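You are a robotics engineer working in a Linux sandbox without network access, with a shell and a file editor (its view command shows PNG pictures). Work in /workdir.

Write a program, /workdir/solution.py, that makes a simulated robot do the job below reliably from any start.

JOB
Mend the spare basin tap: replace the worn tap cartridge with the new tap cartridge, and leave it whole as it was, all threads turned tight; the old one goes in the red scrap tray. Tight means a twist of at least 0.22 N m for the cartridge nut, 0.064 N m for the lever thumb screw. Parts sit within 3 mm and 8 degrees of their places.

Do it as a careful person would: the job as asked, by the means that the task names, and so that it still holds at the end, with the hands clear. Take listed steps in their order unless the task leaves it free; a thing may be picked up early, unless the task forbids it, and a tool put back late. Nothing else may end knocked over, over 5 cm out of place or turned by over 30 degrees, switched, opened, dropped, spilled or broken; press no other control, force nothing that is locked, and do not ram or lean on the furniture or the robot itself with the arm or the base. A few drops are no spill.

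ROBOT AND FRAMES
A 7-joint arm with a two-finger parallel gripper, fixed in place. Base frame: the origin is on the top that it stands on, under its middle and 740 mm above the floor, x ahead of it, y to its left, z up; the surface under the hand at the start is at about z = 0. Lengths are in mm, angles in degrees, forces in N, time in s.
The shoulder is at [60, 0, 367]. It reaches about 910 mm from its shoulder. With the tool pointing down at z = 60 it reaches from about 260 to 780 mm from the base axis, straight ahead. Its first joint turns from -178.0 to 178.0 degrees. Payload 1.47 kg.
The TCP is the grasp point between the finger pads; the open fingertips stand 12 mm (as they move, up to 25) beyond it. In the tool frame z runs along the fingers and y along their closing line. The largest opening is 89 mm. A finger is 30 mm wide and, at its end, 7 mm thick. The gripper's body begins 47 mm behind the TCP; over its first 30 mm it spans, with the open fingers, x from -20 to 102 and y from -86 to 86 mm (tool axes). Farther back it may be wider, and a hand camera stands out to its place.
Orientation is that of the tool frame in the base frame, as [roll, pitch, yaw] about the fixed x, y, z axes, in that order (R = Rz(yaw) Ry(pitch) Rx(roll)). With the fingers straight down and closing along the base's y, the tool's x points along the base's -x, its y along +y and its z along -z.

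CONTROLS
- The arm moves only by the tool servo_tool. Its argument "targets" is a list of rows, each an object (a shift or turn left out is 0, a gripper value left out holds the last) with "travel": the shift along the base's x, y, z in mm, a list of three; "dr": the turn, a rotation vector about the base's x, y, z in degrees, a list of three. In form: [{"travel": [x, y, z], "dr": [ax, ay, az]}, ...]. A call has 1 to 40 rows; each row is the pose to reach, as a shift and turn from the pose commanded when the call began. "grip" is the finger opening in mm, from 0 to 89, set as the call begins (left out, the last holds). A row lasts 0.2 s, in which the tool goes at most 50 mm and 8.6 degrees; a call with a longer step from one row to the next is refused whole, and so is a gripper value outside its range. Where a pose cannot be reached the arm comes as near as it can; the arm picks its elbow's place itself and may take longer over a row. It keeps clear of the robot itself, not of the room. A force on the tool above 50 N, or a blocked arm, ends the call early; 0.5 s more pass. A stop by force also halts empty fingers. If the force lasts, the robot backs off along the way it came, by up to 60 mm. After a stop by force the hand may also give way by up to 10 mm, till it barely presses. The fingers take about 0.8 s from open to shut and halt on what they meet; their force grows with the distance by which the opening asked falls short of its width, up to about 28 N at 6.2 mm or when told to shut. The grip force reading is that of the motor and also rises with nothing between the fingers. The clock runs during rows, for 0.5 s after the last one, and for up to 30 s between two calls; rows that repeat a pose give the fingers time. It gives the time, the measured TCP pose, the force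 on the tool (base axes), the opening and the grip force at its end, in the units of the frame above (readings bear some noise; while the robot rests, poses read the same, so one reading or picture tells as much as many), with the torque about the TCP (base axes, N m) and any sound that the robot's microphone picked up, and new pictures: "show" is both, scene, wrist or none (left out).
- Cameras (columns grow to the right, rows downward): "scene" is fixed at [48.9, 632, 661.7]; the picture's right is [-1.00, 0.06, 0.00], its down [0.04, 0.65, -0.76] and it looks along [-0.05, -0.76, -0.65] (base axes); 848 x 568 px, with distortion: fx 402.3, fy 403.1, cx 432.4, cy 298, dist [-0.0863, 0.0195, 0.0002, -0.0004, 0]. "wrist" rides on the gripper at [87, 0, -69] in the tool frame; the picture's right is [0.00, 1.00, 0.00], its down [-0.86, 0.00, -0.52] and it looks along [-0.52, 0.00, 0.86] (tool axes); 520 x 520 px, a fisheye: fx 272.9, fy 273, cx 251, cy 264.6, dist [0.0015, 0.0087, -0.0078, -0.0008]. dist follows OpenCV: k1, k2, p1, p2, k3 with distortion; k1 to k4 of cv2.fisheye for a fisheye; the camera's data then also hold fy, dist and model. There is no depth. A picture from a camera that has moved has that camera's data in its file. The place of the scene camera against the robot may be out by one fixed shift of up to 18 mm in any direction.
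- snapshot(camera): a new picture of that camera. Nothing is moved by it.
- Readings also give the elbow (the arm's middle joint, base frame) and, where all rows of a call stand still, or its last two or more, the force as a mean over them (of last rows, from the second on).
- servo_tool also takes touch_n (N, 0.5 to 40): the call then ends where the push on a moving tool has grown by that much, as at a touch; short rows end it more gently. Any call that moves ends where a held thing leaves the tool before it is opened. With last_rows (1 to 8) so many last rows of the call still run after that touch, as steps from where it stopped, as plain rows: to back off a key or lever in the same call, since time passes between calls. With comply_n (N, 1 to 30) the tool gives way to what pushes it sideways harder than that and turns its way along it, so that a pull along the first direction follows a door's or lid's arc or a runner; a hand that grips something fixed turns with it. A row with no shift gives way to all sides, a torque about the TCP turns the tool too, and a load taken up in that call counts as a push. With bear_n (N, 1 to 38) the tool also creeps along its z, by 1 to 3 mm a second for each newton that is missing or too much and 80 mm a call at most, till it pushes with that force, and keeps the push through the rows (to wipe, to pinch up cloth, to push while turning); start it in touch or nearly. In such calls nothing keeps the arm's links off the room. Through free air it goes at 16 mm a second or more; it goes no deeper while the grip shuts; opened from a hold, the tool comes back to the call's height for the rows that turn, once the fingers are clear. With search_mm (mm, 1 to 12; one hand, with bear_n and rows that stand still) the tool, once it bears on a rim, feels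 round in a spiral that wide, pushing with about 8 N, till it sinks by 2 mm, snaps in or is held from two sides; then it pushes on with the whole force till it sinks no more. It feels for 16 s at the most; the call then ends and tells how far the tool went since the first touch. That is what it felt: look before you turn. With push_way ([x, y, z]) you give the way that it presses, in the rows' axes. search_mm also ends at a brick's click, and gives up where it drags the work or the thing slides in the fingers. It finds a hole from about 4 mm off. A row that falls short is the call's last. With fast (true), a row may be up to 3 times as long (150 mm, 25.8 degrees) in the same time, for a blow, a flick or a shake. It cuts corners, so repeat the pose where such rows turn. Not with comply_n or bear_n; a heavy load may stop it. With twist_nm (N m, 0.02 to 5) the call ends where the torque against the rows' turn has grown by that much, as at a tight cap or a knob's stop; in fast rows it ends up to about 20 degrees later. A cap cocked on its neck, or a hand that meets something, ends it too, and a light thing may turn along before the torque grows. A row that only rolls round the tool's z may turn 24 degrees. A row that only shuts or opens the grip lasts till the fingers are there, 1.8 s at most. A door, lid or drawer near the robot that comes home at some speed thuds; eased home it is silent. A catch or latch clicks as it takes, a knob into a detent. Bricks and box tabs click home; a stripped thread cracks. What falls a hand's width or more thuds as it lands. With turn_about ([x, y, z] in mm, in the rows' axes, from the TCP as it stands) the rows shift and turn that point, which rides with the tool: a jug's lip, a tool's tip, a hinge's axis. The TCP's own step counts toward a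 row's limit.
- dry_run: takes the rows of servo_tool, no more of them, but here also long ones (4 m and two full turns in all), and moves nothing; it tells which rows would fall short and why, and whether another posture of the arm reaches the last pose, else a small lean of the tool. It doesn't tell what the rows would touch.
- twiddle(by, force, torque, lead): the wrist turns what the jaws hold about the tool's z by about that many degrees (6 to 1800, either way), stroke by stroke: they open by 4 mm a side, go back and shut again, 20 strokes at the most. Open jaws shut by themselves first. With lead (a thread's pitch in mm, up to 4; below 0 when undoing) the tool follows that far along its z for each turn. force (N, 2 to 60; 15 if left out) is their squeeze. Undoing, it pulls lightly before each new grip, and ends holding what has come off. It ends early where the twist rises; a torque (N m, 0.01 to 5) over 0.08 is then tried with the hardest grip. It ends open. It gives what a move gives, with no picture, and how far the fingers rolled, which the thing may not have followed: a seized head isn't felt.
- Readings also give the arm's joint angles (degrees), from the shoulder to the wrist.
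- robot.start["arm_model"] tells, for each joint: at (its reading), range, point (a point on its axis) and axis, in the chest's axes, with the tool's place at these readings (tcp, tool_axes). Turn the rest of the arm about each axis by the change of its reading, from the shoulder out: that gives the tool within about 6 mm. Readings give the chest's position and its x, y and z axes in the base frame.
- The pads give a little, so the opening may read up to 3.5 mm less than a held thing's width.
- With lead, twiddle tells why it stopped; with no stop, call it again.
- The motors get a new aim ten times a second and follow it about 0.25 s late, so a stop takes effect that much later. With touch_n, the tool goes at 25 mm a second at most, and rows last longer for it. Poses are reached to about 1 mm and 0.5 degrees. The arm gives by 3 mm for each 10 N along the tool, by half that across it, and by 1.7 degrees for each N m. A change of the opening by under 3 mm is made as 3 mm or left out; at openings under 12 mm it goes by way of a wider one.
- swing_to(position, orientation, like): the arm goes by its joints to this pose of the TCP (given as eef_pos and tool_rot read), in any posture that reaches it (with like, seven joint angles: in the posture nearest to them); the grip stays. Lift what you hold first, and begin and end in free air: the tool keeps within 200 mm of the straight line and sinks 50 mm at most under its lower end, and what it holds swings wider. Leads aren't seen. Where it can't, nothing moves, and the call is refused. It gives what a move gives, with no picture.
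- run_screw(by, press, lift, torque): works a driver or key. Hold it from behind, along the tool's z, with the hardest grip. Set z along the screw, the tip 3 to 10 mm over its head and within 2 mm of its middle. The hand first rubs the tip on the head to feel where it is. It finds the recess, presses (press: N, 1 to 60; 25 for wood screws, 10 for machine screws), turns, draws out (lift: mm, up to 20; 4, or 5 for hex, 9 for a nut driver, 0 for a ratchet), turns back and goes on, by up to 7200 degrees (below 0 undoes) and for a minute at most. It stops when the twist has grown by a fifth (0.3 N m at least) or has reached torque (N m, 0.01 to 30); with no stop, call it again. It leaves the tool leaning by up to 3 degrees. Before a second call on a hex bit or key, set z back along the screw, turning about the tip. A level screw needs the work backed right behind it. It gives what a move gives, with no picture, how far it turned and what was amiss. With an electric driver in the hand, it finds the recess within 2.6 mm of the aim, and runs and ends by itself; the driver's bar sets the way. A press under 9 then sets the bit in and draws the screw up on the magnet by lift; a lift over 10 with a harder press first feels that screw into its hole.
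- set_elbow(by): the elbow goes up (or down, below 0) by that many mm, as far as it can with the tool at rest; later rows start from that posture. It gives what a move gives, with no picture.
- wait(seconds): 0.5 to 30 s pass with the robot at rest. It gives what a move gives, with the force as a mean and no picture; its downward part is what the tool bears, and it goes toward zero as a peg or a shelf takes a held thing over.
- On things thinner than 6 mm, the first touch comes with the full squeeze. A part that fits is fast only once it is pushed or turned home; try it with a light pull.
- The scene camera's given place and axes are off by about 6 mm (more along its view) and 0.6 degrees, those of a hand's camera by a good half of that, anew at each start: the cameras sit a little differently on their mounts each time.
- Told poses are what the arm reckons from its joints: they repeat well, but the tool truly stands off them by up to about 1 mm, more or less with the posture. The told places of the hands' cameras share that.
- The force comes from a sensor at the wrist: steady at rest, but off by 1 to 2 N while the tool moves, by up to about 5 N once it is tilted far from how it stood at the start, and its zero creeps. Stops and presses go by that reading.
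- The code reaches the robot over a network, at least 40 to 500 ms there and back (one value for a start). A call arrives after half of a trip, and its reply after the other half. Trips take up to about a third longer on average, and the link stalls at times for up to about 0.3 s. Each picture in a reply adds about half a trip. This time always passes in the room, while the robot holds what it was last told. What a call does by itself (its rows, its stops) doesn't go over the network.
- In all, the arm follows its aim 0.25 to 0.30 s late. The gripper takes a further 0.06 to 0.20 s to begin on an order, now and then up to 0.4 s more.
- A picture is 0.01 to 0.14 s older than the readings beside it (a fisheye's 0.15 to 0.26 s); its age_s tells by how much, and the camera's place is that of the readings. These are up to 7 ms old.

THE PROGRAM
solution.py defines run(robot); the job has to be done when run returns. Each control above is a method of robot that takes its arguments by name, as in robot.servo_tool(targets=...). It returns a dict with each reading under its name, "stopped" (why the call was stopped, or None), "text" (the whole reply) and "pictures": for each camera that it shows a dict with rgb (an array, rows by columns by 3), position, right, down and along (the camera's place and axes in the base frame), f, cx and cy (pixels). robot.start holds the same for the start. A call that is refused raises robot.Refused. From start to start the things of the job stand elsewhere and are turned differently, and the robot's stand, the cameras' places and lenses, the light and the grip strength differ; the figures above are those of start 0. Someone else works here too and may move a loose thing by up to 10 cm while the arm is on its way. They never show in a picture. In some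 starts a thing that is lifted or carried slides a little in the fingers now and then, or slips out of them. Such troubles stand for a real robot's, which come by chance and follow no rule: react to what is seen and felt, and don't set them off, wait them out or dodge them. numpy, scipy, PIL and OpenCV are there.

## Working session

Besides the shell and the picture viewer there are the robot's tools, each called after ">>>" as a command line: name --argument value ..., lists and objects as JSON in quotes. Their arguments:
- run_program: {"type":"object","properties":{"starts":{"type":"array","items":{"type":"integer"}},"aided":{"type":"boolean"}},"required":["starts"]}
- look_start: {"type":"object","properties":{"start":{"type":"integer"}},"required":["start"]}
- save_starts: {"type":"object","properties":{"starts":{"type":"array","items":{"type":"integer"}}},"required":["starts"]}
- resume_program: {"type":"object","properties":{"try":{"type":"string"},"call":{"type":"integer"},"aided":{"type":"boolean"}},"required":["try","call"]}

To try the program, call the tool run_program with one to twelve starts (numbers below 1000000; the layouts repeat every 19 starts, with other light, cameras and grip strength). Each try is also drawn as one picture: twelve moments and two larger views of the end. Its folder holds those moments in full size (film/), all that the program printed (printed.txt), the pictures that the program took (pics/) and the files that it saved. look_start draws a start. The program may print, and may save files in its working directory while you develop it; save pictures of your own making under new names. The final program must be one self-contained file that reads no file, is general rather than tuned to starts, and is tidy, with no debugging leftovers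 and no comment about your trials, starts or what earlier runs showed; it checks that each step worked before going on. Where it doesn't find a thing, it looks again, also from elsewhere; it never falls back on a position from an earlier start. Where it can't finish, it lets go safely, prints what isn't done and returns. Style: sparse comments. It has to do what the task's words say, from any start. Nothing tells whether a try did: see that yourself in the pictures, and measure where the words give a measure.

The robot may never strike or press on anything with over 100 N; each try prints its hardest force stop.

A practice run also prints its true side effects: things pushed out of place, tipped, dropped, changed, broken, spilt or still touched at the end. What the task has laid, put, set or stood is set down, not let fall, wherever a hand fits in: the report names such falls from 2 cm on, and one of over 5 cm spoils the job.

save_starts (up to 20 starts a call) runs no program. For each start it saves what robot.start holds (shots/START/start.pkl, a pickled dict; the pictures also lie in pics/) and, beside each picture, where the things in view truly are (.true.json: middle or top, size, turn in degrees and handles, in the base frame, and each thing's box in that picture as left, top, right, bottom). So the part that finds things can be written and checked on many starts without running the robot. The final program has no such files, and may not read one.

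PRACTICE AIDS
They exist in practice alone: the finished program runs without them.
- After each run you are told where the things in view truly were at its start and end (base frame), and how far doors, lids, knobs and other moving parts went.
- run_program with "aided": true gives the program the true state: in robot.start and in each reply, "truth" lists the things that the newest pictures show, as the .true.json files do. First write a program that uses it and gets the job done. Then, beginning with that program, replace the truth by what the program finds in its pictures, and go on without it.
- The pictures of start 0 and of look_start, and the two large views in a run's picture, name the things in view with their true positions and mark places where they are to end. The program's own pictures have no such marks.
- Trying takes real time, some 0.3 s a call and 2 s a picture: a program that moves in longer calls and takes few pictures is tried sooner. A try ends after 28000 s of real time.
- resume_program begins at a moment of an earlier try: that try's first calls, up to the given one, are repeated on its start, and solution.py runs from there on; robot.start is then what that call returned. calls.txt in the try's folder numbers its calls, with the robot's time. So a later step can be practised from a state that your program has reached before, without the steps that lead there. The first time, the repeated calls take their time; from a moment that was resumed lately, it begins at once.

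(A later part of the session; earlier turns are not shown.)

```bash
cd /workdir; cat dev/job.py
```

```text
Held = namedtuple('Held', 'part grip lean usual')  # grip: its pose in the tool's axes; lean: to set it down with
PECKS = [(0, 0), (1.5, 0), (-1.5, 0), (0.8, 1.4), (-0.8, -1.4), (0.8, -1.4), (-0.8, 1.4), (3, 0), (-3, 0),
         (2.3, 1.4), (-2.3, -1.4), (2.3, -1.4), (-2.3, 1.4), (4.5, 0), (-4.5, 0)]
WIGGLE = (1.5, 3, 1.5, 0, -1.5, -3, -1.5, 0, 2.5, 5, 2.5, 0, -2.5, -5, -2.5, 0, 0)


class Job:
    def __init__(self, robot):
        self.robot, self.hand, self.bench = robot, Hand(robot), Bench()
        self.mount, self.offset = np.zeros(6), np.zeros(3)
        self.overviews, self.errors = [], {}
        self.held = self.things_at_first = None

    # Looking

    def look(self):
        return View(self.robot.snapshot(camera='wrist')['pictures']['wrist'], self.mount)

    def travel(self, place, yaw=None, z=CARRY, lean=0., **args):
        hand = self.hand
        if hand.p[2] < z - 1:
            hand.move(at(hand.p, z), hold=0)
        yaw = heading(self.bench.facing if yaw is None else yaw, place)
        for _ in range(2):
            if not hand.move(at(place, z), yaw, lean, step=48, **args):
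                raise Trouble('the arm did not get there')
            if np.linalg.norm(hand.pos - hand.p) < 2:
                break
            hand.sync()
        hand.raise_elbow()

    def look_from(self, place, yaw, z=CARRY, **args):
        place = within_reach(place, z)
        if self.hand.p[2] < CARRY - 1:
            self.hand.move(at(self.hand.p, CARRY), hold=0)
        yaw = bearing(place) - 180 + np.clip(wrap(yaw + 180 - bearing(place)), -160, 160)
        self.hand.move(place, yaw, 0., step=48, **args)
        return self.look()

    def mat(self, view):
        _, log, ok = view.plan(self.bench.board.middle, self.bench.board.yaw, (400, 140), 8)
        return np.median(log[ok], 0)

    def locate_board(self):
        score, middle, yaw = max((find_board(View(p)) for p in self.robot.start['pictures'].values()), key=first)
        for sector in (0, 45, 90, 0, -45, -90):
            if score > 0.45:
                front = yaw + 90 if way(yaw + 90) @ middle > 0 else yaw - 90
                view = self.look_from(middle, front + 270, 380)
                score, middle, yaw = find_board(view)
                if score > 0.45:
                    self.bench.board = Slab(at(middle, BOARD_Z), front - 90 + wrap(yaw + 90 - front, 180), BOARD_HALF)
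                    return view
            score, middle, yaw = find_board(self.look_from(520 * way(sector), sector - 180, 420))
        raise Trouble('the board with the tap is not in sight')

    def locate_tap(self):
        """Looks at the tap from all sides, which also gives the camera's true mount."""
        bench = self.bench
        views, self.overviews = [self.locate_board()], []
        middle, front = find_plate(views[0], bench.board.middle, bench.board.yaw + 90)
        for side, z in ((0, 240), (270, 240), (180, 330), (90, 240), (180, CARRY)):
            station = middle - AXIS_BEHIND_MIDDLE * way(front), front + side, z
            views.append(self.look_from(*station, grip=89))
            self.overviews.append((station, views[-1]))
        middle, front, share, mount = fit_plate(views, middle, front)
        if share < 0.3:
            raise Trouble("the tap's plate is not clearly seen")

        def likeness(front):
            axis = middle - AXIS_BEHIND_MIDDLE * way(front)
            return sum(slide(views, part.shape, Pose(at(axis, part.seat), turn(front)), grid(4, 1), 1.5)[0]
                       for part in (SCREW, LEVER))

        self.mount, front = mount, max((front, front + 180), key=likeness)
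        bench.plate, bench.axis = Slab(middle, front - 90, PLATE_HALF), middle - AXIS_BEHIND_MIDDLE * way(front)
        for view in views:
            self.note_loose_things(view)
        self.things_at_first = bench.things()

    def note_loose_things(self, view):
        """Takes the places of the blue cartridge and the red tray from a picture; tells whether it shows the tray."""
        bench, mat = self.bench, self.mat(view)
        points, log, ok = view.plan(at(bench.board.middle, 30), bench.board.yaw, (470, 200), 2)
        tap = cover(view, drum(27, 20, 182) + bench.axis, view.project(points).reshape(-1, 2)).reshape(ok.shape)
        ok &= (apart(points, bench.axis) > 50) & (tap < 0.5)
        for patch, area in blobs((blueness(log, mat) > 0.5) & ok, points, 2)[:1]:
            if area > 250 and NEW in bench.loose and not (self.hand.load and self.held.part is NEW):
                bench.loose[NEW] = Pose(at(patch.mean(0), bench.floor(patch.mean(0))), turn(0))
        for patch, area in blobs((redness(log, mat) > 0.5) & ok, points, 2)[:1]:
            (x, y), size, angle = cv2.minAreaRect(patch[:, :2].astype(np.float32))
            if area > 6000 and min(size) > 80 and 100 < max(size) < 135:
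                bench.tray = Slab(np.array([x, y, 0.]), angle if size[0] > size[1] else angle + 90, TRAY_HALF)
                return True
        return False

    def over_tap(self, **args):
        """Goes over the tap and sees where it stands now."""
        bench = self.bench
        for side, up in ((0, 0), (0, 0), (30, 10), (-30, 20), (0, 40), (0, 40)):
            self.travel(bench.axis, bench.facing + side, CARRY + up, **args)
            view = self.look()
            middle, front, share, _ = fit_plate([view], bench.plate.middle, bench.front, self.mount)
            if share < 0.4:
                middle, front = find_plate(view, bench.board.middle, bench.front)
                middle, front, share, _ = fit_plate([view], middle, front, self.mount)
            if share >= 0.4:
                before, bench.plate = bench.axis, Slab(middle, front - 90, PLATE_HALF)
                bench.axis = middle - AXIS_BEHIND_MIDDLE * way(front) + self.offset
                if apart(bench.axis, before) < 4:
                    self.note_loose_things(view)
                    return view
        raise Trouble('the tap is not clearly seen')

    def over_tray(self):
        """Goes over the tray and waits till it is seen at rest."""
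        bench = self.bench
        for attempt in range(10):
            before = bench.tray
            view = before and self.look_from(before.middle, bench.facing + 90 * (attempt // 2), self.carry_height())
            if not (view and self.note_loose_things(view)):
                side = (1, -1, 0)[attempt % 3] * 200 * way(bench.board.yaw)
                self.note_loose_things(self.look_from(bench.board.middle + side, bench.facing, 340))
            elif apart(bench.tray.middle, before.middle) < 4:
                return
        raise Trouble('the red tray is not in sight')

    def sight(self, part, pose, slack):
        """The pose of a part seen standing near the given one, from where the hand is, or None."""
        views = [self.look()]
        seen = refine(views, part.shape, slide(views, part.shape, pose, grid(10, 1), 1.5)[1], free=False)[1]
        return seen if quality(views, part.shape, seen) > 0.08 and apart(seen.place, pose.place) < slack else None

    def mistaken(self, views, part, pose):
        """Tells whether the colour speaks against a part, or another one is seen to stand in that place."""
        inside = pose.place + pose.rot.apply(drum(8, 10, 20))
        blue = np.mean([blueness(view.sample(view.project(inside)), self.mat(view)) for view in views])
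        near = [(other.shape, where) for other, where in self.bench.loose.items()
                if where and other is not part and apart(other.shape.centre(where), part.shape.centre(pose)) < 15]
        return (blue > 0.4) != (part is NEW) or any(
            quality(views, shape, slide(views, shape, where, grid(4, 1), 1.5)[1]) > 0.15 for shape, where in near)

    def inspect(self, part, point, edge=np.min):
        """Looks from three sides at a part that lies about a point: how well it is seen, and its pose."""
        bench, shape, z = self.bench, part.shape, max(CARRY, point[2] + 70)
        views = [self.look_from(point, bearing(point) - 180 + side, z) for side in (-120, 0, 120)]
        score, pose = fit_pose(views, part, point, 26, edge)
        if quality(views, shape, pose) < 0.2:
            foot = at(point, bench.floor(point + grid(30, 30)).min()) if edge is np.min else point
            pose = max((score, pose), fit_pose(views, part, foot, 26, edge, leaning=True), key=first)[1]
        seen = 0. if self.mistaken(views, part, pose) else quality(views, shape, pose)
        points = shape.points(pose)
        floor = bench.floor(points)
        gap, slack = (points[:, 2] - floor).min(), 7 if np.ptp(floor) else 14
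        pose = Pose(pose.place - UP * gap * (gap < 6), pose.rot)
        for rest in (pitch for _, pitch in part.lies if part is not LEVER and abs(pitch - tilt(pose.rot)) < slack):
            rot = Rot.from_euler('yz', (rest, bearing(pose.rot.apply(UP))), degrees=True)
            pose = shape.resting(rot, at(shape.centre(pose), shape.points(pose)[:, 2].min()))
        return seen, pose

    def survey(self, part):
        """Looks over the board again: the pictures, points on it, and how much at each speaks for the part."""
        bench, views, signs = self.bench, [], 0.
        level = at(bench.board.middle, BOARD_Z) + part.shape.middle
        for station, before in self.overviews[:4]:
            view = self.look_from(*station, grip=89)
            self.note_loose_things(view)
            (points, new, ok), (_, old, _) = (v.plan(level, bench.board.yaw, (540, 280), 2) for v in (view, before))
            sign = difference(old, new) * np.where(hidden(view, points, self.things_at_first), 0.2, 1)
            sign = blueness(new, self.mat(view)) / 2 if part is NEW else sign
            signs = signs + cv2.GaussianBlur(sign * ok * ~hidden(view, points, bench.things(part)), (0, 0), 5)
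            views.append(view)
        return views, points, signs * np.where(bench.board.holds(points, -20), 1, 0.4) * (apart(points, 0 * UP) < 950)

    def as_left(self, part):
        """The pose of a part that is seen, even faintly, as the hand has just left it, or None."""
        left, centre, axes = self.bench.loose[part], part.shape.centre, np.eye(3) if part is LEVER else UP
        seen, pose = self.inspect(part, at(centre(left), self.bench.floor(centre(left))))
        alike = np.abs(pose.rot.apply(axes) - left.rot.apply(axes)).max() < 0.35
        return pose if seen > 0.03 and alike and apart(centre(pose), centre(left)) < 12 else None

    def search(self, part):
        bench, shape = self.bench, part.shape
        views, points, signs = self.survey(part)
        guesses, left = [], signs.copy()
        while len(guesses) < 8 and left.max() > max(0.03, 0.1 * signs.max()):
            spot = points.reshape(-1, 3)[left.argmax()]
            left[apart(points, spot) < 30] = 0
            guesses.append(fit_pose(views, part, at(spot, bench.floor(spot)), 20))
        best = (0.13, None)
        for point in (shape.centre(pose) for _, pose in sorted(guesses, key=first, reverse=True)[:4]):
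            seen, pose = self.inspect(part, at(point, bench.floor(point)))
            sign = signs[apart(points, shape.centre(pose)) < 15].max(initial=0)
            if sign > 0.03:
                if seen > 0.2:
                    return pose
                best = max(best, (seen * (1 + 2 * sign), pose), key=first)  # chrome may mirror the board
        seen, pose = self.inspect(part, at(bench.axis + 55 * way(bench.front), SPOUT_Z))
        if seen > 0.2:
            return pose
        if not best[1]:
            bench.loose[part] = None
            raise Trouble('it is not in sight')
        return best[1]

    # Feeling

    def feel_top(self, part, start=12.):
        """Lowers the fingertips onto a part on the tap and tells how far it lies over its seat."""
        hand, z = self.hand, part.seat + part.top + FINGERTIP
        hand.move(at(self.bench.axis, max(z + start, hand.p[2])), hold=0)
        hand.move(at(self.bench.axis, z + start), grip=15 if part.width < 30 else 20, hold=3)
        return hand.pos[2] - z if hand.touch(z - 3, 2.5, 2) else -np.inf

    def centre_on_tap(self):
        """Finds the tap's height and axis by feel, at the thumb screw."""
        hand, bench = self.hand, self.bench
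        self.over_tap(grip=15)
        over = self.feel_top(SCREW)
        if abs(over) > 3:
            raise Trouble('the thumb screw is not where it was seen')
        hand.rise += over
        hand.sync()
        hand.move(hand.p + 10 * UP, grip=40, hold=3)
        axis = bench.axis.copy()
        for yaw in (bench.facing - 90, bench.facing):
            for _ in range(3):
                hand.move(at(axis, SCREW.seat + SCREW.hold), heading(yaw, axis), step=8, spin=20, fast=True)
                if not hand.clasp(SCREW.width):
                    hand.release(SCREW.width)
                    raise Trouble('the thumb screw is not between the fingers')
                shift = (hand.pos - axis) @ way(yaw + 90)
                axis += shift * way(yaw + 90)
                hand.release(SCREW.width)
                if abs(shift) < 0.8:
                    break
        self.offset, bench.axis = self.offset + axis - bench.axis, axis

    # Taking and putting down

    def carry_height(self):
        return CARRY + 60 if self.hand.load and not self.held.usual else CARRY

    def take_up(self, part, pose=None, lean=None):
        """Notes that the fingers hold a part; a lean is given for a grip that is not the usual one."""
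        hand = self.hand
        pose = pose or Pose(hand.p - part.hold * UP, turn(hand.yaw + 180))
        back = attitude(hand.yaw, hand.lean).inv()
        self.held = Held(part, Pose(back.apply(pose.place - hand.p), back * pose.rot), lean or 0., lean is None)
        self.bench.loose[part], hand.load = None, hand.opening

    def lower_and_clasp(self, z, width):
        hand = self.hand
        hand.move(at(hand.p, min(z + 45, hand.p[2])), hold=0)
        if hand.touch(z, 4, 5):
            hand.move(hand.p + UP)
        if hand.p[2] > z + 5:
            self.bench.snags.append((hand.p, hand.yaw))
            raise Trouble('the fingers meet something')
        if not hand.clasp(width):
            hand.release(width)
            raise Trouble('it is not between the fingers')

    def lift(self):
        hand = self.hand
        if not hand.move(hand.p + 20 * UP, step=3, touch_n=14, hold=0):
            hand.release(hand.load)
            raise Trouble('it is stuck')
        hand.move(at(hand.p, max(hand.p[2], CARRY)), step=8 if hand.p[2] > 130 else 25, hold=0)

    def put_down(self, floor):
        """Lowers the held part till it touches, lets go and backs away from it."""
        hand, part, grip = self.hand, self.held.part, self.held.grip
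        rot, width = attitude(hand.yaw, hand.lean), hand.load
        z = floor - rot.apply(np.vstack([part.shape.points(grip), corners(hand_boxes(width))]))[:, 2].min()
        met = not hand.move(at(hand.p, z + 60), hold=0) if self.held.usual else hand.grope(z + 60)
< truncated lines 279-282 >
....5):
            raise Trouble('there is nothing to set it on')
        pose = part.shape.resting(rot * grip.rot, at(hand.pos + rot.apply(part.shape.centre(grip)), floor))
        hand.release(width)
        self.bench.loose[part] = pose
        hand.move(hand.p + 55 * UP, step=20)
        return pose

    def let_down(self):
        """Lets go of a part that has slid far in the fingers as soon as it touches."""
        hand = self.hand
        if not (hand.grope(FINGERTIP) and hand.last['stopped']):
            raise Trouble('there is nothing to set it on')
        hand.release(hand.load)
        self.bench.blocked.clear()

    def park(self):
        hand, (part, grip, lean, usual), z = self.hand, self.held, self.carry_height()
        if hand.p[2] < z - 1:
            hand.move(at(hand.p, z), step=15, hold=0)
        options = self.bench.free_places(part, grip, lean, hand.load + SPARE)
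        place, yaw = next((option for option in options if usual or hand.reaches(*option, lean)), (None, None))
        if place is None:
            raise Trouble('there is no free place for it on the board')
        self.travel(place, yaw, z, lean)
        pose = self.put_down(BOARD_Z)
        seen = usual and part.width > 10 and self.sight(part, pose, 4.5)
        if seen:
            self.bench.loose[part] = seen
            self.errors.setdefault(part, turn(-hand.yaw).apply(seen.place - pose.place))

    def true_place(self, seen, yaw):
        """Takes off the error that showed on parts that the hand had just put down."""
        return seen - turn(yaw).apply(np.median(list(self.errors.values()) or [np.zeros(3)], 0))

    def take(self, part, slack):
        """Takes a standing part in the usual grip, if it is seen within `slack` of its last place."""
        hand, bench, pose = self.hand, self.bench, self.bench.loose[part]
        own = bearing(pose.rot.apply((-1, 0, 0)))
        yaw = max(own + np.arange(0, 1 if part is LEVER else 360, 15),
                  key=lambda yaw: bench.comfort(part, pose.place, yaw) - 0.03 * abs(wrap(yaw - own)))
        if bench.comfort(part, pose.place, yaw) < 0:
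            return False
        self.travel(pose.place, yaw, grip=part.width + SPARE, hold=0)
        for _ in range(4):
            hand.move(pose.place + (part.hold + 55) * UP)
            before, pose = pose, self.sight(part, pose, slack)
            if not pose:
                return False
            if apart(pose.place, before.place) < 2:
                break
        bench.loose[part] = pose
        askew = wrap(bearing(pose.rot.apply((-1, 0, 0))) - own)
        hand.move(at(self.true_place(pose.place, yaw), hand.p[2]), hand.yaw + askew, hold=0)
        self.lower_and_clasp(pose.place[2] + part.hold, part.width)
        self.take_up(part)
        self.lift()
        return True

    def take_cartridge(self):
        """Takes the new cartridge by the flats of its stem, centring it from two sides."""
        hand, bench = self.hand, self.bench

        def comfort(*yaws):
            return min(bench.comfort(NEW, place, yaw) for yaw in yaws) - 0.01 * abs(wrap(yaws[-1] - bench.facing))

        def view_from(yaw, z):
            hand.move(place + z * UP, heading(yaw, place))
            return self.look()

        self.note_loose_things(self.look_from(bench.loose[NEW].place, bench.facing))
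        place = bench.loose[NEW].place
        yaw = max(range(0, 360, 15), key=lambda yaw: comfort(yaw - 60, yaw + 60, yaw))
        self.travel(place, yaw - 60, grip=NEW.width + SPARE, hold=0)
        views = [view_from(yaw + side, 128) for side in (-60, 0, 60)]
        place, rib, match = fit_cartridge(views, [self.mat(view) for view in views], place)
        yaw, last = max(((rib + a + b, rib + a) for a in (0, 90, 180, 270) for b in (90, -90)), key=lambda yaws:
                        comfort(*yaws) - 0.02 * abs(wrap(yaws[1] - rib - 180)))
        if match < 0.78 or comfort(yaw, last) < -2:
            return False
        view = view_from(yaw, 118)
        before, place = place, fit_cartridge([view], [self.mat(view)], place)[0]
        if apart(place, before) > 4:
            return False
        hand.move(at(self.true_place(place, yaw), hand.p[2]), hold=0)
        self.lower_and_clasp(place[2] + NEW.hold, NEW.width)
        hand.release(NEW.width)
        hand.move(yaw=heading(last, place))
        self.lower_and_clasp(hand.p[2], NEW.width)
        self.take_up(NEW, Pose(hand.p - NEW.hold * UP, turn(rib)))
        self.lift()
        return True

    def pick(self, part, pose):
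        """Takes a part as it lies, so that the hand can turn it toward upright."""
        hand, z = self.hand, CARRY + 40
        hand.move(at(hand.p, max(hand.p[2], z)), hold=0)
        grip = next((grip for grip in self.bench.grips(part, pose)[:40] if hand.reaches(*grip[:3])), None)
        if not grip:
            raise Trouble('the hand cannot get at it')
        if grip.lean == grip.lean_after:
            self.bench.cramped.append(grip.place)
        self.travel(grip.place, grip.yaw, z, grip.lean, grip=grip.width + grip.spare)
        if hand.grope(grip.place[2] + 45):
            self.bench.snags.append((hand.p, hand.yaw))
            raise Trouble('the hand meets something')
        self.lower_and_clasp(grip.place[2], grip.width)
        self.take_up(part, pose, grip.lean_after)
        self.lift()

    def topple(self, pose):
        """Tips the lever, which lies on its side, over onto its foot."""
        hand, axis = self.hand, way(bearing(pose.rot.apply(UP)))
        start = LEVER.shape.centre(pose) + 36 * axis + (FINGERTIP + 11) * UP
        yaw = max(bearing(axis) + np.array([0, 180]), key=lambda yaw: self.bench.comfort(LEVER, start, yaw))
        self.travel(start, yaw, grip=15)
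        if not hand.grope(start[2]):
            hand.move(start - 34 * axis, step=3, touch_n=6)

    def recover(self, part, relocate=False):
        """Finds a part that is astray; ends with it standing on the board, or in the hand if it is the worn one."""
        hand, bench = self.hand, self.bench
        for stage in range(6):
            pose = None
            hand.unfold()
            if not bench.loose[part]:
                self.over_tap()
                over = self.feel_top(part, 45)
                hand.move(hand.p + 10 * UP, hold=0)
                if over > -3:
                    seen, pose = self.inspect(part, at(bench.axis, part.seat + part.top + over), np.max)
                    pose = pose if seen > (0.1 if over < part.rests + 1 else 0.05) else None
                if -3 < over < part.rests + 1 and (not pose or tilt(pose.rot) < 12 or part.width == 10):
                    self.take_off(part, over, bearing(pose.rot.apply((-1, 0, 0))) if pose and part is LEVER else None)
            if not hand.load:
                pose = pose or (stage and self.as_left(part)) or self.search(part)
                aloft = pose.place[2] > TRAY_RIM + 40
                bench.loose[part] = None if aloft else pose
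                if (bench.in_tray(part, pose) if part is WORN else tilt(pose.rot) < 10) and not (aloft or relocate):
                    return
                if part is LEVER and abs(pose.rot.apply((0, 1, 0))[2]) > 0.8 and not aloft:
                    self.topple(pose)
                    continue
                self.pick(part, pose)
            if part is WORN and hand.load < 30:
                return
            usual, relocate = self.held.usual, False
            self.park()
            if usual:
                return
        raise Trouble('it could not be stood upright')

    # The tap

    def comes_away(self):
        """Pulls lightly on what the fingers hold; twice, as a strain that eases can end the first pull."""
        hand, z = self.hand, self.hand.p[2] + 7
        return any(hand.move(at(hand.p, z), step=2, touch_n=force, hold=0) for force in (3, 5))

    def unscrew(self, part, z):
        hand, axis = self.hand, self.bench.axis
        middle, highest = bearing(axis) - 180, part.seat + part.hold + 4 * part.pitch
        for stroke in range(8):
            if self.comes_away() and abs(hand.opening - part.width) < 4:
                return
            hand.move(at(axis, z), grip=part.width + 14, hold=0)
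            hand.move(at(axis, z), middle - 140, spin=24, fast=True, hold=0)
            if not hand.clasp(part.width):
                break
            z = min(z + part.pitch * 280 / 360, highest)
            hand.move(at(axis, z), middle + 140, spin=24, fast=True, hold=0, twist_nm=0.2 if stroke else 2)
        hand.release(part.width)
        raise Trouble('it does not come off its thread')

    def take_off(self, part, over=0., yaw=None):
        z = part.seat + part.hold + over
        self.over_tap(grip=part.width + SPARE)
        self.travel(self.bench.axis, yaw, hold=0)
        self.bench.loose[part] = None
        self.lower_and_clasp(z, part.width)
        if part.pitch:
            self.unscrew(part, z)
        self.take_up(part)
        self.lift()

    def scrap(self):
        hand, bench, (part, grip, lean, _) = self.hand, self.bench, self.held
        self.over_tray()
        yaw, z = hand.yaw, self.carry_height()
        self.travel(bench.tray.middle - attitude(yaw, lean).apply(part.shape.centre(grip)), yaw, z, lean)
        pose = self.put_down(TRAY_Z)
        self.over_tray()
        if not bench.in_tray(part, pose):
            raise Trouble('it is not in the tray')

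    def lower_on(self, part):
        """Lowers the held part over the tap, a little to the side each time, till it goes in."""
        hand, bench = self.hand, self.bench
        askew = bearing((DOWN * self.held.grip.rot).apply((1, 0, 0)))
        self.over_tap()
        yaw, z = heading(bench.front - askew, bench.axis), part.seat + part.hold
        clear = z + part.free + 10
        if part is SCREW:  # its hole is shallow, so the depth is taken against the lever's top beside it
            hand.move(at(bench.axis + 9 * way(yaw), clear), yaw)
            hand.touch(z, 3, 3)
            z = hand.pos[2] - (LEVER.seat + LEVER.top - SCREW.seat)
            hand.move(at(hand.p, clear), hold=0)
        for dx, dy in PECKS:
            hand.move(at(bench.axis + dx * way(yaw) + dy * way(yaw + 90), clear), yaw)
            hand.touch(z - 4, 3, 3)
            if part.rests < hand.pos[2] - z < part.entered:
                hand.bear(5, WIGGLE)
            if hand.pos[2] - z < part.rests:
                return hand.release(part.width)
            clear = max(z + part.free, hand.pos[2] + 4)
            hand.move(at(hand.p, clear), step=8, hold=0)
        raise Trouble('it does not go on')

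    def press_home(self, part):
        hand = self.hand
        over = self.feel_top(part)
        for _ in range(3):
            if not -2 < over < part.rests + 2:
                break
            hand.bear(26)
            over = self.feel_top(part, 6)
            if over < 0.6:
                break
        if abs(over) > 1:
            raise Trouble('it does not go home')

    def holds_twist(self, part):
        """Leans on a thread in small steps and tells whether it bears the twist."""
        hand = self.hand
        rest, firm = hand.twist, False
        if hand.clasp(part.width):
            for _ in range(10):
                hand.move(yaw=hand.yaw - 15 / part.width - 0.2)
                firm = hand.twist - rest >= part.tight
                if firm:
                    break
        hand.release(part.width)
        return firm

    def screw_home(self, part):
        hand, axis, z = self.hand, self.bench.axis, part.seat + part.hold
        hand.move(at(axis, z + 2.5 * part.pitch))
        for _ in range(6):
            stopped = not hand.do('twiddle', by=720, force=20, lead=part.pitch, torque=1.1 * part.tight)
            if hand.opening < part.width / 2:
                raise Trouble('it is not between the fingers')
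            hand.move(at(axis, max(hand.p[2], z)))
            if stopped and self.holds_twist(part):
                if abs(self.feel_top(part)) > 1.5:
                    raise Trouble('it went tight before it was home')
                return
        raise Trouble('it does not turn tight')

    # The steps

    def find_tap(self, again):
        self.locate_tap()
        self.centre_on_tap()

    def remove(self, part, again):
        if part in self.bench.loose:
            self.recover(part)
        else:
            self.take_off(part)
        if self.hand.load:
            self.scrap() if part is WORN else self.park()

    def fit(self, part, again):
        bench = self.bench
        for attempt in range(again, again + 5):
            if attempt or not bench.loose[part] or tilt(bench.loose[part].rot) > 10:
                self.recover(part, attempt % 3 == 2)
            if self.take_cartridge() if part is NEW else self.take(part, 10 if attempt else 3.5):
                break
        else:
            raise Trouble('it could not be picked up')
        self.lower_on(part)
        self.screw_home(part) if part.pitch else self.press_home(part)
        if part is LEVER:
            self.over_tap(grip=60)
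            seen = self.sight(part, bench.seated(part), 5)
            if seen and abs(wrap(bearing(seen.rot.apply((1, 0, 0))) - bench.front)) > 7:
                raise Trouble('it does not point along the spout')
        del bench.loose[part]

    def withdraw(self):
        """Sets down whatever the hand holds and takes the hand clear."""
        hand = self.hand
        for set_down in 3 * (self.park, self.park, self.let_down):
            with suppress(Trouble, self.robot.Refused):
                if hand.load:
                    set_down()
                elif hand.opening > 3 and hand.last['grasp_force'] > 10:
                    hand.release(hand.opening)
                if hand.move(at(hand.p, max(hand.p[2], CARRY + 30)), step=15):
                    return

    def attend(self, step, *args):
        """Tries a step till it works; gives None, or what went wrong last."""
        for again in range(6):
            try:
                self.hand.unfold()
                return step(*args, again)
            except (Trouble, self.robot.Refused) as trouble:
                reason = str(trouble)
                self.withdraw()
        return reason


def run(robot):
    job = Job(robot)
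    steps = [('find the tap', job.find_tap)]
    steps += [('take off the ' + part.name, job.remove, part) for part in (SCREW, LEVER, DOME, NUT)]
    steps += [('put the worn cartridge in the tray', job.remove, WORN)]
    steps += [('fit the ' + part.name, job.fit, part) for part in (NEW, NUT, DOME, LEVER, SCREW)]
    for count, (task, *step) in enumerate(steps):
        reason = job.attend(*step)
        if reason:
            print('Not done: %s (%s)' % (task, reason), *(later[0] for later in steps[count + 1:]), sep='; ')
            return
    job.withdraw()
    print('The tap is mended.')
```

```bash
cd /workdir; cat dev/motion.py; cat dev/inject.py; cat dev/dbg.py
```

```text
"""Replaces the cartridge of the spare basin tap. Lengths are in mm, angles in degrees."""
from collections import namedtuple
from contextlib import suppress
from dataclasses import dataclass
from itertools import product

import cv2
import numpy as np
from scipy.ndimage import gaussian_filter1d
from scipy.optimize import least_squares, minimize
from scipy.spatial.transform import Rotation as Rot

UP = np.array([0., 0., 1.])
DOWN = Rot.from_euler('xyz', [180, 0, 180], degrees=True)
SPARE = 18.  # by which the fingers open wider than what they take


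class Trouble(Exception):
    pass


def wrap(a, period=360.):
    return (a + period / 2) % period - period / 2


def way(deg):
    return np.array([np.cos(np.radians(deg)), np.sin(np.radians(deg)), 0.])


def bearing(v):
    return float(np.degrees(np.arctan2(v[1], v[0])))


def unit(v):
    return v / (np.linalg.norm(v, axis=-1, keepdims=True) + 1e-9)


def apart(a, b):
    return np.linalg.norm((a - b)[..., :2], axis=-1)


def at(p, z):
    return np.array([p[0], p[1], z], float)


def turn(deg):
    return Rot.from_euler('z', deg, degrees=True)


def tilt(rot):
    return np.degrees(np.arccos(np.clip(rot.apply(UP)[2], -1, 1)))


def first(pair):
    return pair[0]


def attitude(yaw, lean):
    """Yaw is the way that the hand's camera looks; a lean about the closing line raises the camera."""
    return turn(yaw) * Rot.from_euler('y', lean, degrees=True) * DOWN


def heading(yaw, place):
    """The same yaw, unwrapped so that the last joint stays in its range at that place."""
    middle = bearing(place) - 180
    return middle + wrap(yaw - middle)


def strain(yaw, place):
    return max(abs(wrap(yaw + 180 - bearing(place))) - 140, 0)


def stretch(place, rot):
    """How far the wrist lies beyond the arm's reach with the TCP high over a place."""
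    back = rot.apply(270 * UP)
    return np.maximum(np.hypot(apart(place, back) - 60, 107 + back[2]) - 720, 0)


def within_reach(place, z):
    radius = np.hypot(*place[:2])
    return at(place * np.clip(radius, 310, 745 - 0.4 * (z - 220)) / radius, z)


class Hand:
    """Moves the tool to absolute poses, keeping track of the pose last commanded."""

    def __init__(self, robot):
        self.robot, self.last = robot, robot.start
        self.lean = self.rise = self.load = 0.
        self.sync()

    pos = property(lambda self: np.array(self.last['eef_pos'], float) - self.rise * UP)
    opening = property(lambda self: self.last['opening'])
    twist = property(lambda self: self.last['moment'][2])
    joints = property(lambda self: self.last['joint angles'])

    def sync(self):
        rot = Rot.from_euler('xyz', self.last['tool_rot'], degrees=True)
        q = (rot * DOWN.inv()).as_quat()
        guess = bearing(self.pos) - 180 - self.joints[6]
        self.p, self.yaw = self.pos, guess + wrap(2 * np.degrees(np.arctan2(q[2], q[3])) - guess)
        self.slant = turn(-self.yaw) * rot

    def do(self, name, goal=None, **args):
        """Makes a call and tells whether it ran to its end."""
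        self.last = getattr(self.robot, name)(**args)
        self.sync()
        stopped = self.last['stopped'] or ''
        done = not stopped and 'out of reach' not in self.last['text']
        if done and goal:
            self.p, self.yaw, self.slant = goal
        if self.load and (self.opening < self.load - 4 or 'left the tool' in stopped):
            self.load = 0.
            raise Trouble('it slipped out of the fingers')
        return done

    def path(self, p, yaw, lean, count):
        tip = (attitude(0, lean) * self.slant.inv()).as_rotvec()
        return [(self.p + f * (p - self.p), self.yaw + f * (yaw - self.yaw), Rot.from_rotvec(f * tip) * self.slant)
                for f in np.arange(1, count + 1) / count]

    def rows(self, poses):
        back, rows, last = (turn(self.yaw) * self.slant).inv(), [], np.zeros(3)
        for p, yaw, slant in poses:
            short = (turn(yaw) * slant * back).as_rotvec(degrees=True)
            last = min(short, short - 360 * unit(short), key=lambda dr: np.linalg.norm(dr - last))
            rows.append({'travel': (p - self.p).tolist(), 'dr': last.tolist()})
        return rows

    def move(self, p=None, yaw=None, lean=None, step=40., spin=8., hold=1, **args):
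        p = self.p if p is None else p
        yaw = self.yaw if yaw is None else yaw
        self.lean = self.lean if lean is None else lean
        angle = abs(yaw - self.yaw) + np.degrees((attitude(0, self.lean) * self.slant.inv()).magnitude())
        count = int(np.ceil(max(np.linalg.norm(p - self.p) / step, angle / spin, 1)))
        poses, chunk = self.path(p, yaw, self.lean, count), min(40 - hold, int(160 * count / max(angle, 1)))
        while poses:
            now, poses = poses[:chunk], poses[chunk:]
            if not self.do('servo_tool', now[-1], targets=self.rows(now + now[-1:] * (0 if poses else hold)), **args):
                return False
        return True

    def unfold(self):
        """Takes the posture with the elbow on top, as the forearm may otherwise meet what stands behind the board."""
        toward = bearing(self.p)
        if abs(wrap(self.joints[0] - toward)) > 35 or abs(self.joints[4]) > 80:
            self.move(at(self.p, max(self.p[2], 300)), hold=0)
            self.move(at(450 * way(toward), 430), lean=0., hold=0)
            with suppress(self.robot.Refused):
                self.do('swing_to', position=at(570 * way(toward), 430).tolist(), orientation=[180, 0, toward + 90],
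                        like=[toward, 10, 0, 95, 0, 85, -90])

    def raise_elbow(self):
        for _ in range(3):
            if abs(self.joints[2]) > 35 and self.last['elbow'][2] < 600:
                self.do('set_elbow', by=200)

    def reaches(self, p, yaw, lean):
        poses = self.path(at(p, self.p[2]), heading(yaw, p), lean, 8)
        try:
            reply = self.robot.dry_run(targets=self.rows(poses + [(p, *poses[-1][1:])]))
        except self.robot.Refused:
            return False
        return 'every row is in reach' in reply['text']

    def touch(self, z, force=2.5, step=3.):
        """Goes straight down toward z and tells whether it met something."""
        return not self.move(at(self.p, z), step=step, touch_n=force, hold=0)

    def grope(self, z):
        """Like touch, for a long way down through a space that is not known to be free."""
        for level in np.linspace(self.p[2], z, 4)[1:]:
            self.raise_elbow()
            if self.touch(level, 4, 5):
                return True
        return False

    def bear(self, force, turns=(0,) * 6):
        """Pushes along the fingers while giving way sideways."""
        self.do('servo_tool', targets=[{'dr': [0, 0, a]} for a in turns], bear_n=force, comply_n=1.5)

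    def clasp(self, width):
        self.move(grip=0, hold=0)
        return abs(self.opening - width) < 4

    def release(self, width):
        self.load = 0.
        self.move(grip=width + SPARE, hold=0)


class _Inject:
    chance, most = 0.35, 4
    count, rng, wait = 0, None, None
_take_up = Job.take_up
def _new_take_up(self, part, *a, **k):
    _take_up(self, part, *a, **k)
    I = _Inject
    I.rng = I.rng or np.random.default_rng(int(abs(sum(self.robot.start['pictures']['scene']['position'])) * 10))
    I.wait = I.rng.uniform(1.6, 7.5) if self.held.usual and I.count < I.most and I.rng.random() < I.chance else None
Job.take_up = _new_take_up
def _call(self, name, **args):
    I, hand = _Inject, Proxy.job.hand
    if name != 'servo_tool' or not hand.load or I.wait is None:
        return self.send(name, **args)
    rows = args['targets']
    k = max(int(I.wait / 0.2), 0)
    if k >= len(rows):
        I.wait -= 0.2 * len(rows) + 0.7
        return self.send(name, **args)
    I.wait = None; I.count += 1
    rest = rows[k:k + 4]
    if k:
        r = self.send(name, **{**args, 'targets': rows[:k]})
        if r['stopped']: return r
        t0, r0 = np.array(rows[k - 1].get('travel', [0, 0, 0])), Rot.from_rotvec(rows[k - 1]['dr'], degrees=True)
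        rest = [{'travel': (np.array(w.get('travel', [0, 0, 0])) - t0).tolist(), 'dr': (Rot.from_rotvec(w['dr'], degrees=True) * r0.inv()).as_rotvec(degrees=True).tolist()} for w in rest]
    print('DROP', Proxy.job.held.part.name, 'call', _n[0])
    self.send(name, **{**args, 'targets': rest + rest[-1:] * 3, 'grip': hand.load + 7})
    return self.send(name, targets=[{}], grip=0)
Proxy.call = _call


import pickle, sys, traceback, builtins, time
np.set_printoptions(precision=2, suppress=True)
_n = [0]
def log(*a):
    with open('log.txt', 'a') as f: builtins.print(*a, file=f)
def print(*a, **k):
    log(*a); builtins.print(*a, **k)
def _short(r):
    return [l for l in r['text'].split('\n') if not l.startswith(('chest','elbow','joint','t:','eef','tool_rot','wrist_f','moment','opening','grasp_f','stopped','mean force','stops so far'))]
def _who():
    f = sys._getframe(2); names = []
    while f and len(names) < 3:
        if f.f_code.co_name not in ('move', 'do', 'call', '_call', 'run', 'attend', '_run', 'wrapped', '<module>', '<genexpr>', '<listcomp>', 'send', '<lambda>') and f.f_code.co_filename == _who.__code__.co_filename: names.append(f.f_code.co_name)
        f = f.f_back
    return '<'.join(names)
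def _truth(r):
    T = {t['name']: t for t in r.get('truth', [])}
    return T, '; '.join(f"{k.replace('tap ','').replace('cartridge','c').replace('lever thumb ','')} {[round(c,1) for c in t['centre']]} y{t['yaw']:.0f} t{t['tilt']}".replace('.0','').replace(', ',',') for k, t in T.items() if 'centre' in t and not any(w in k for w in ('board', 'leaflet', 'shirt')))
class Proxy:
    job = None
    def __init__(self, robot):
        self.robot, self.start, self.Refused = robot, robot.start, robot.Refused
        pickle.dump(dict(robot.start), open('start.pkl', 'wb'))
    def send(self, name, **args):
        extra = {k: v for k, v in args.items() if k != 'targets'}
        try:
            r = getattr(self.robot, name)(**args)
        except self.Refused as e:
            log('REFUSED', _who(), name, extra, str(e)[:300]); raise
        _n[0] += 1
        with open('replies.pkl', 'ab') as f: pickle.dump((name, args, {k: v for k, v in r.items() if k != 'pictures'}), f)
        if name == 'snapshot':
            T, text = _truth(r); log(f'#{_n[0]} look {_who()}', text); j = Proxy.job
            pickle.dump(dict(pic=r['pictures']['wrist'], p=j.hand.pos, rot=j.hand.last['tool_rot'], truth=T, opening=j.hand.opening, mount=j.mount, who=_who()), open(f'v{_n[0]:03d}.pkl', 'wb'))
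        elif name == 'dry_run':
            log(f'#{_n[0]} dry_run {_who()}', r['text'][:400].replace('\n', ' | '))
        else:
            log(f"#{_n[0]} {_who()} {name if name != 'servo_tool' else ''}{extra or ''} t{r['t']} p{r['eef_pos']} r{r['tool_rot']} F{r['wrist_force']} M{r['moment']} op{r['opening']}/{r['grasp_force']} j7 {r['joint angles'][6]} {(r['stopped'] or '').replace('the force on the tool changed by as much as was asked','touch').split('; the commanded')[0][:130]} {_short(r) or ''}")
        return r
    def call(self, name, **args):
        return self.send(name, **args)
    def __getattr__(self, name):
        return lambda **args: self.call(name, **args)
def _pose(p):
    return p and f'{p.place} tilt {tilt(p.rot):.0f} axis {bearing(p.rot.apply(UP)):.0f} x {bearing(p.rot.apply((1,0,0))):.1f}'
def _trace(name, show=lambda r: r):
    fn = globals()[name]
    def wrapped(*a, **k):
        r = fn(*a, **k); log('   =', name, show(r)); return r
    globals()[name] = wrapped
def _trace_m(name, show, cls=None):
    cls = cls or Job
    fn = getattr(cls, name)
    def wrapped(self, *a, **k):
        t = time.process_time()
        try:
            r = fn(self, *a, **k)
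        except Trouble as e:
            if name in ('fit', 'remove', 'find_tap'): print('TROUBLE', name, [getattr(x, 'name', x) for x in a], e, 'call', _n[0])
            raise
        log('   ==', name, [x.name for x in a if isinstance(x, Part)], show(self, r), 'cpu %.1f' % (time.process_time() - t)); return r
    setattr(cls, name, wrapped)
_trace('find_board'); _trace('find_plate'); _trace('fit_plate', lambda r: r[:3]); _trace('fit_cartridge'); _trace('quality')
_trace_m('locate_tap', lambda s, r: (s.bench.axis, s.bench.front, s.mount[:3], np.degrees(s.mount[3:]), s.bench.tray, _pose(s.bench.loose[NEW])))
_trace_m('centre_on_tap', lambda s, r: (s.bench.axis, s.offset, s.hand.rise))
_trace_m('sight', lambda s, r: (_pose(r), list(s.errors.values())))
_trace_m('search', lambda s, r: _pose(r)); _trace_m('as_left', lambda s, r: _pose(r))
_trace('fit_pose', lambda r: (round(r[0], 1), _pose(r[1])))
_trace_m('inspect', lambda s, r: (r[0], _pose(r[1])))
_trace_m('put_down', lambda s, r: _pose(r))
_trace_m('over_tap', lambda s, r: (s.bench.axis, s.bench.front))
_trace_m('over_tray', lambda s, r: s.bench.tray)
_trace_m('grips', lambda s, r: r[:3], Bench)
_trace_m('free_places', lambda s, r: r[:2], Bench)
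for _name in ('feel_top', 'holds_twist', 'fit', 'remove', 'find_tap', 'take', 'take_cartridge', 'recover', 'lower_on', 'topple'): _trace_m(_name, lambda s, r: r)
_init = Job.__init__
def _new_init(self, robot):
    _init(self, robot); Proxy.job = self
Job.__init__ = _new_init
_run = run
def run(robot):
    try:
        _run(Proxy(robot))
    except Exception:
        print(traceback.format_exc())
```

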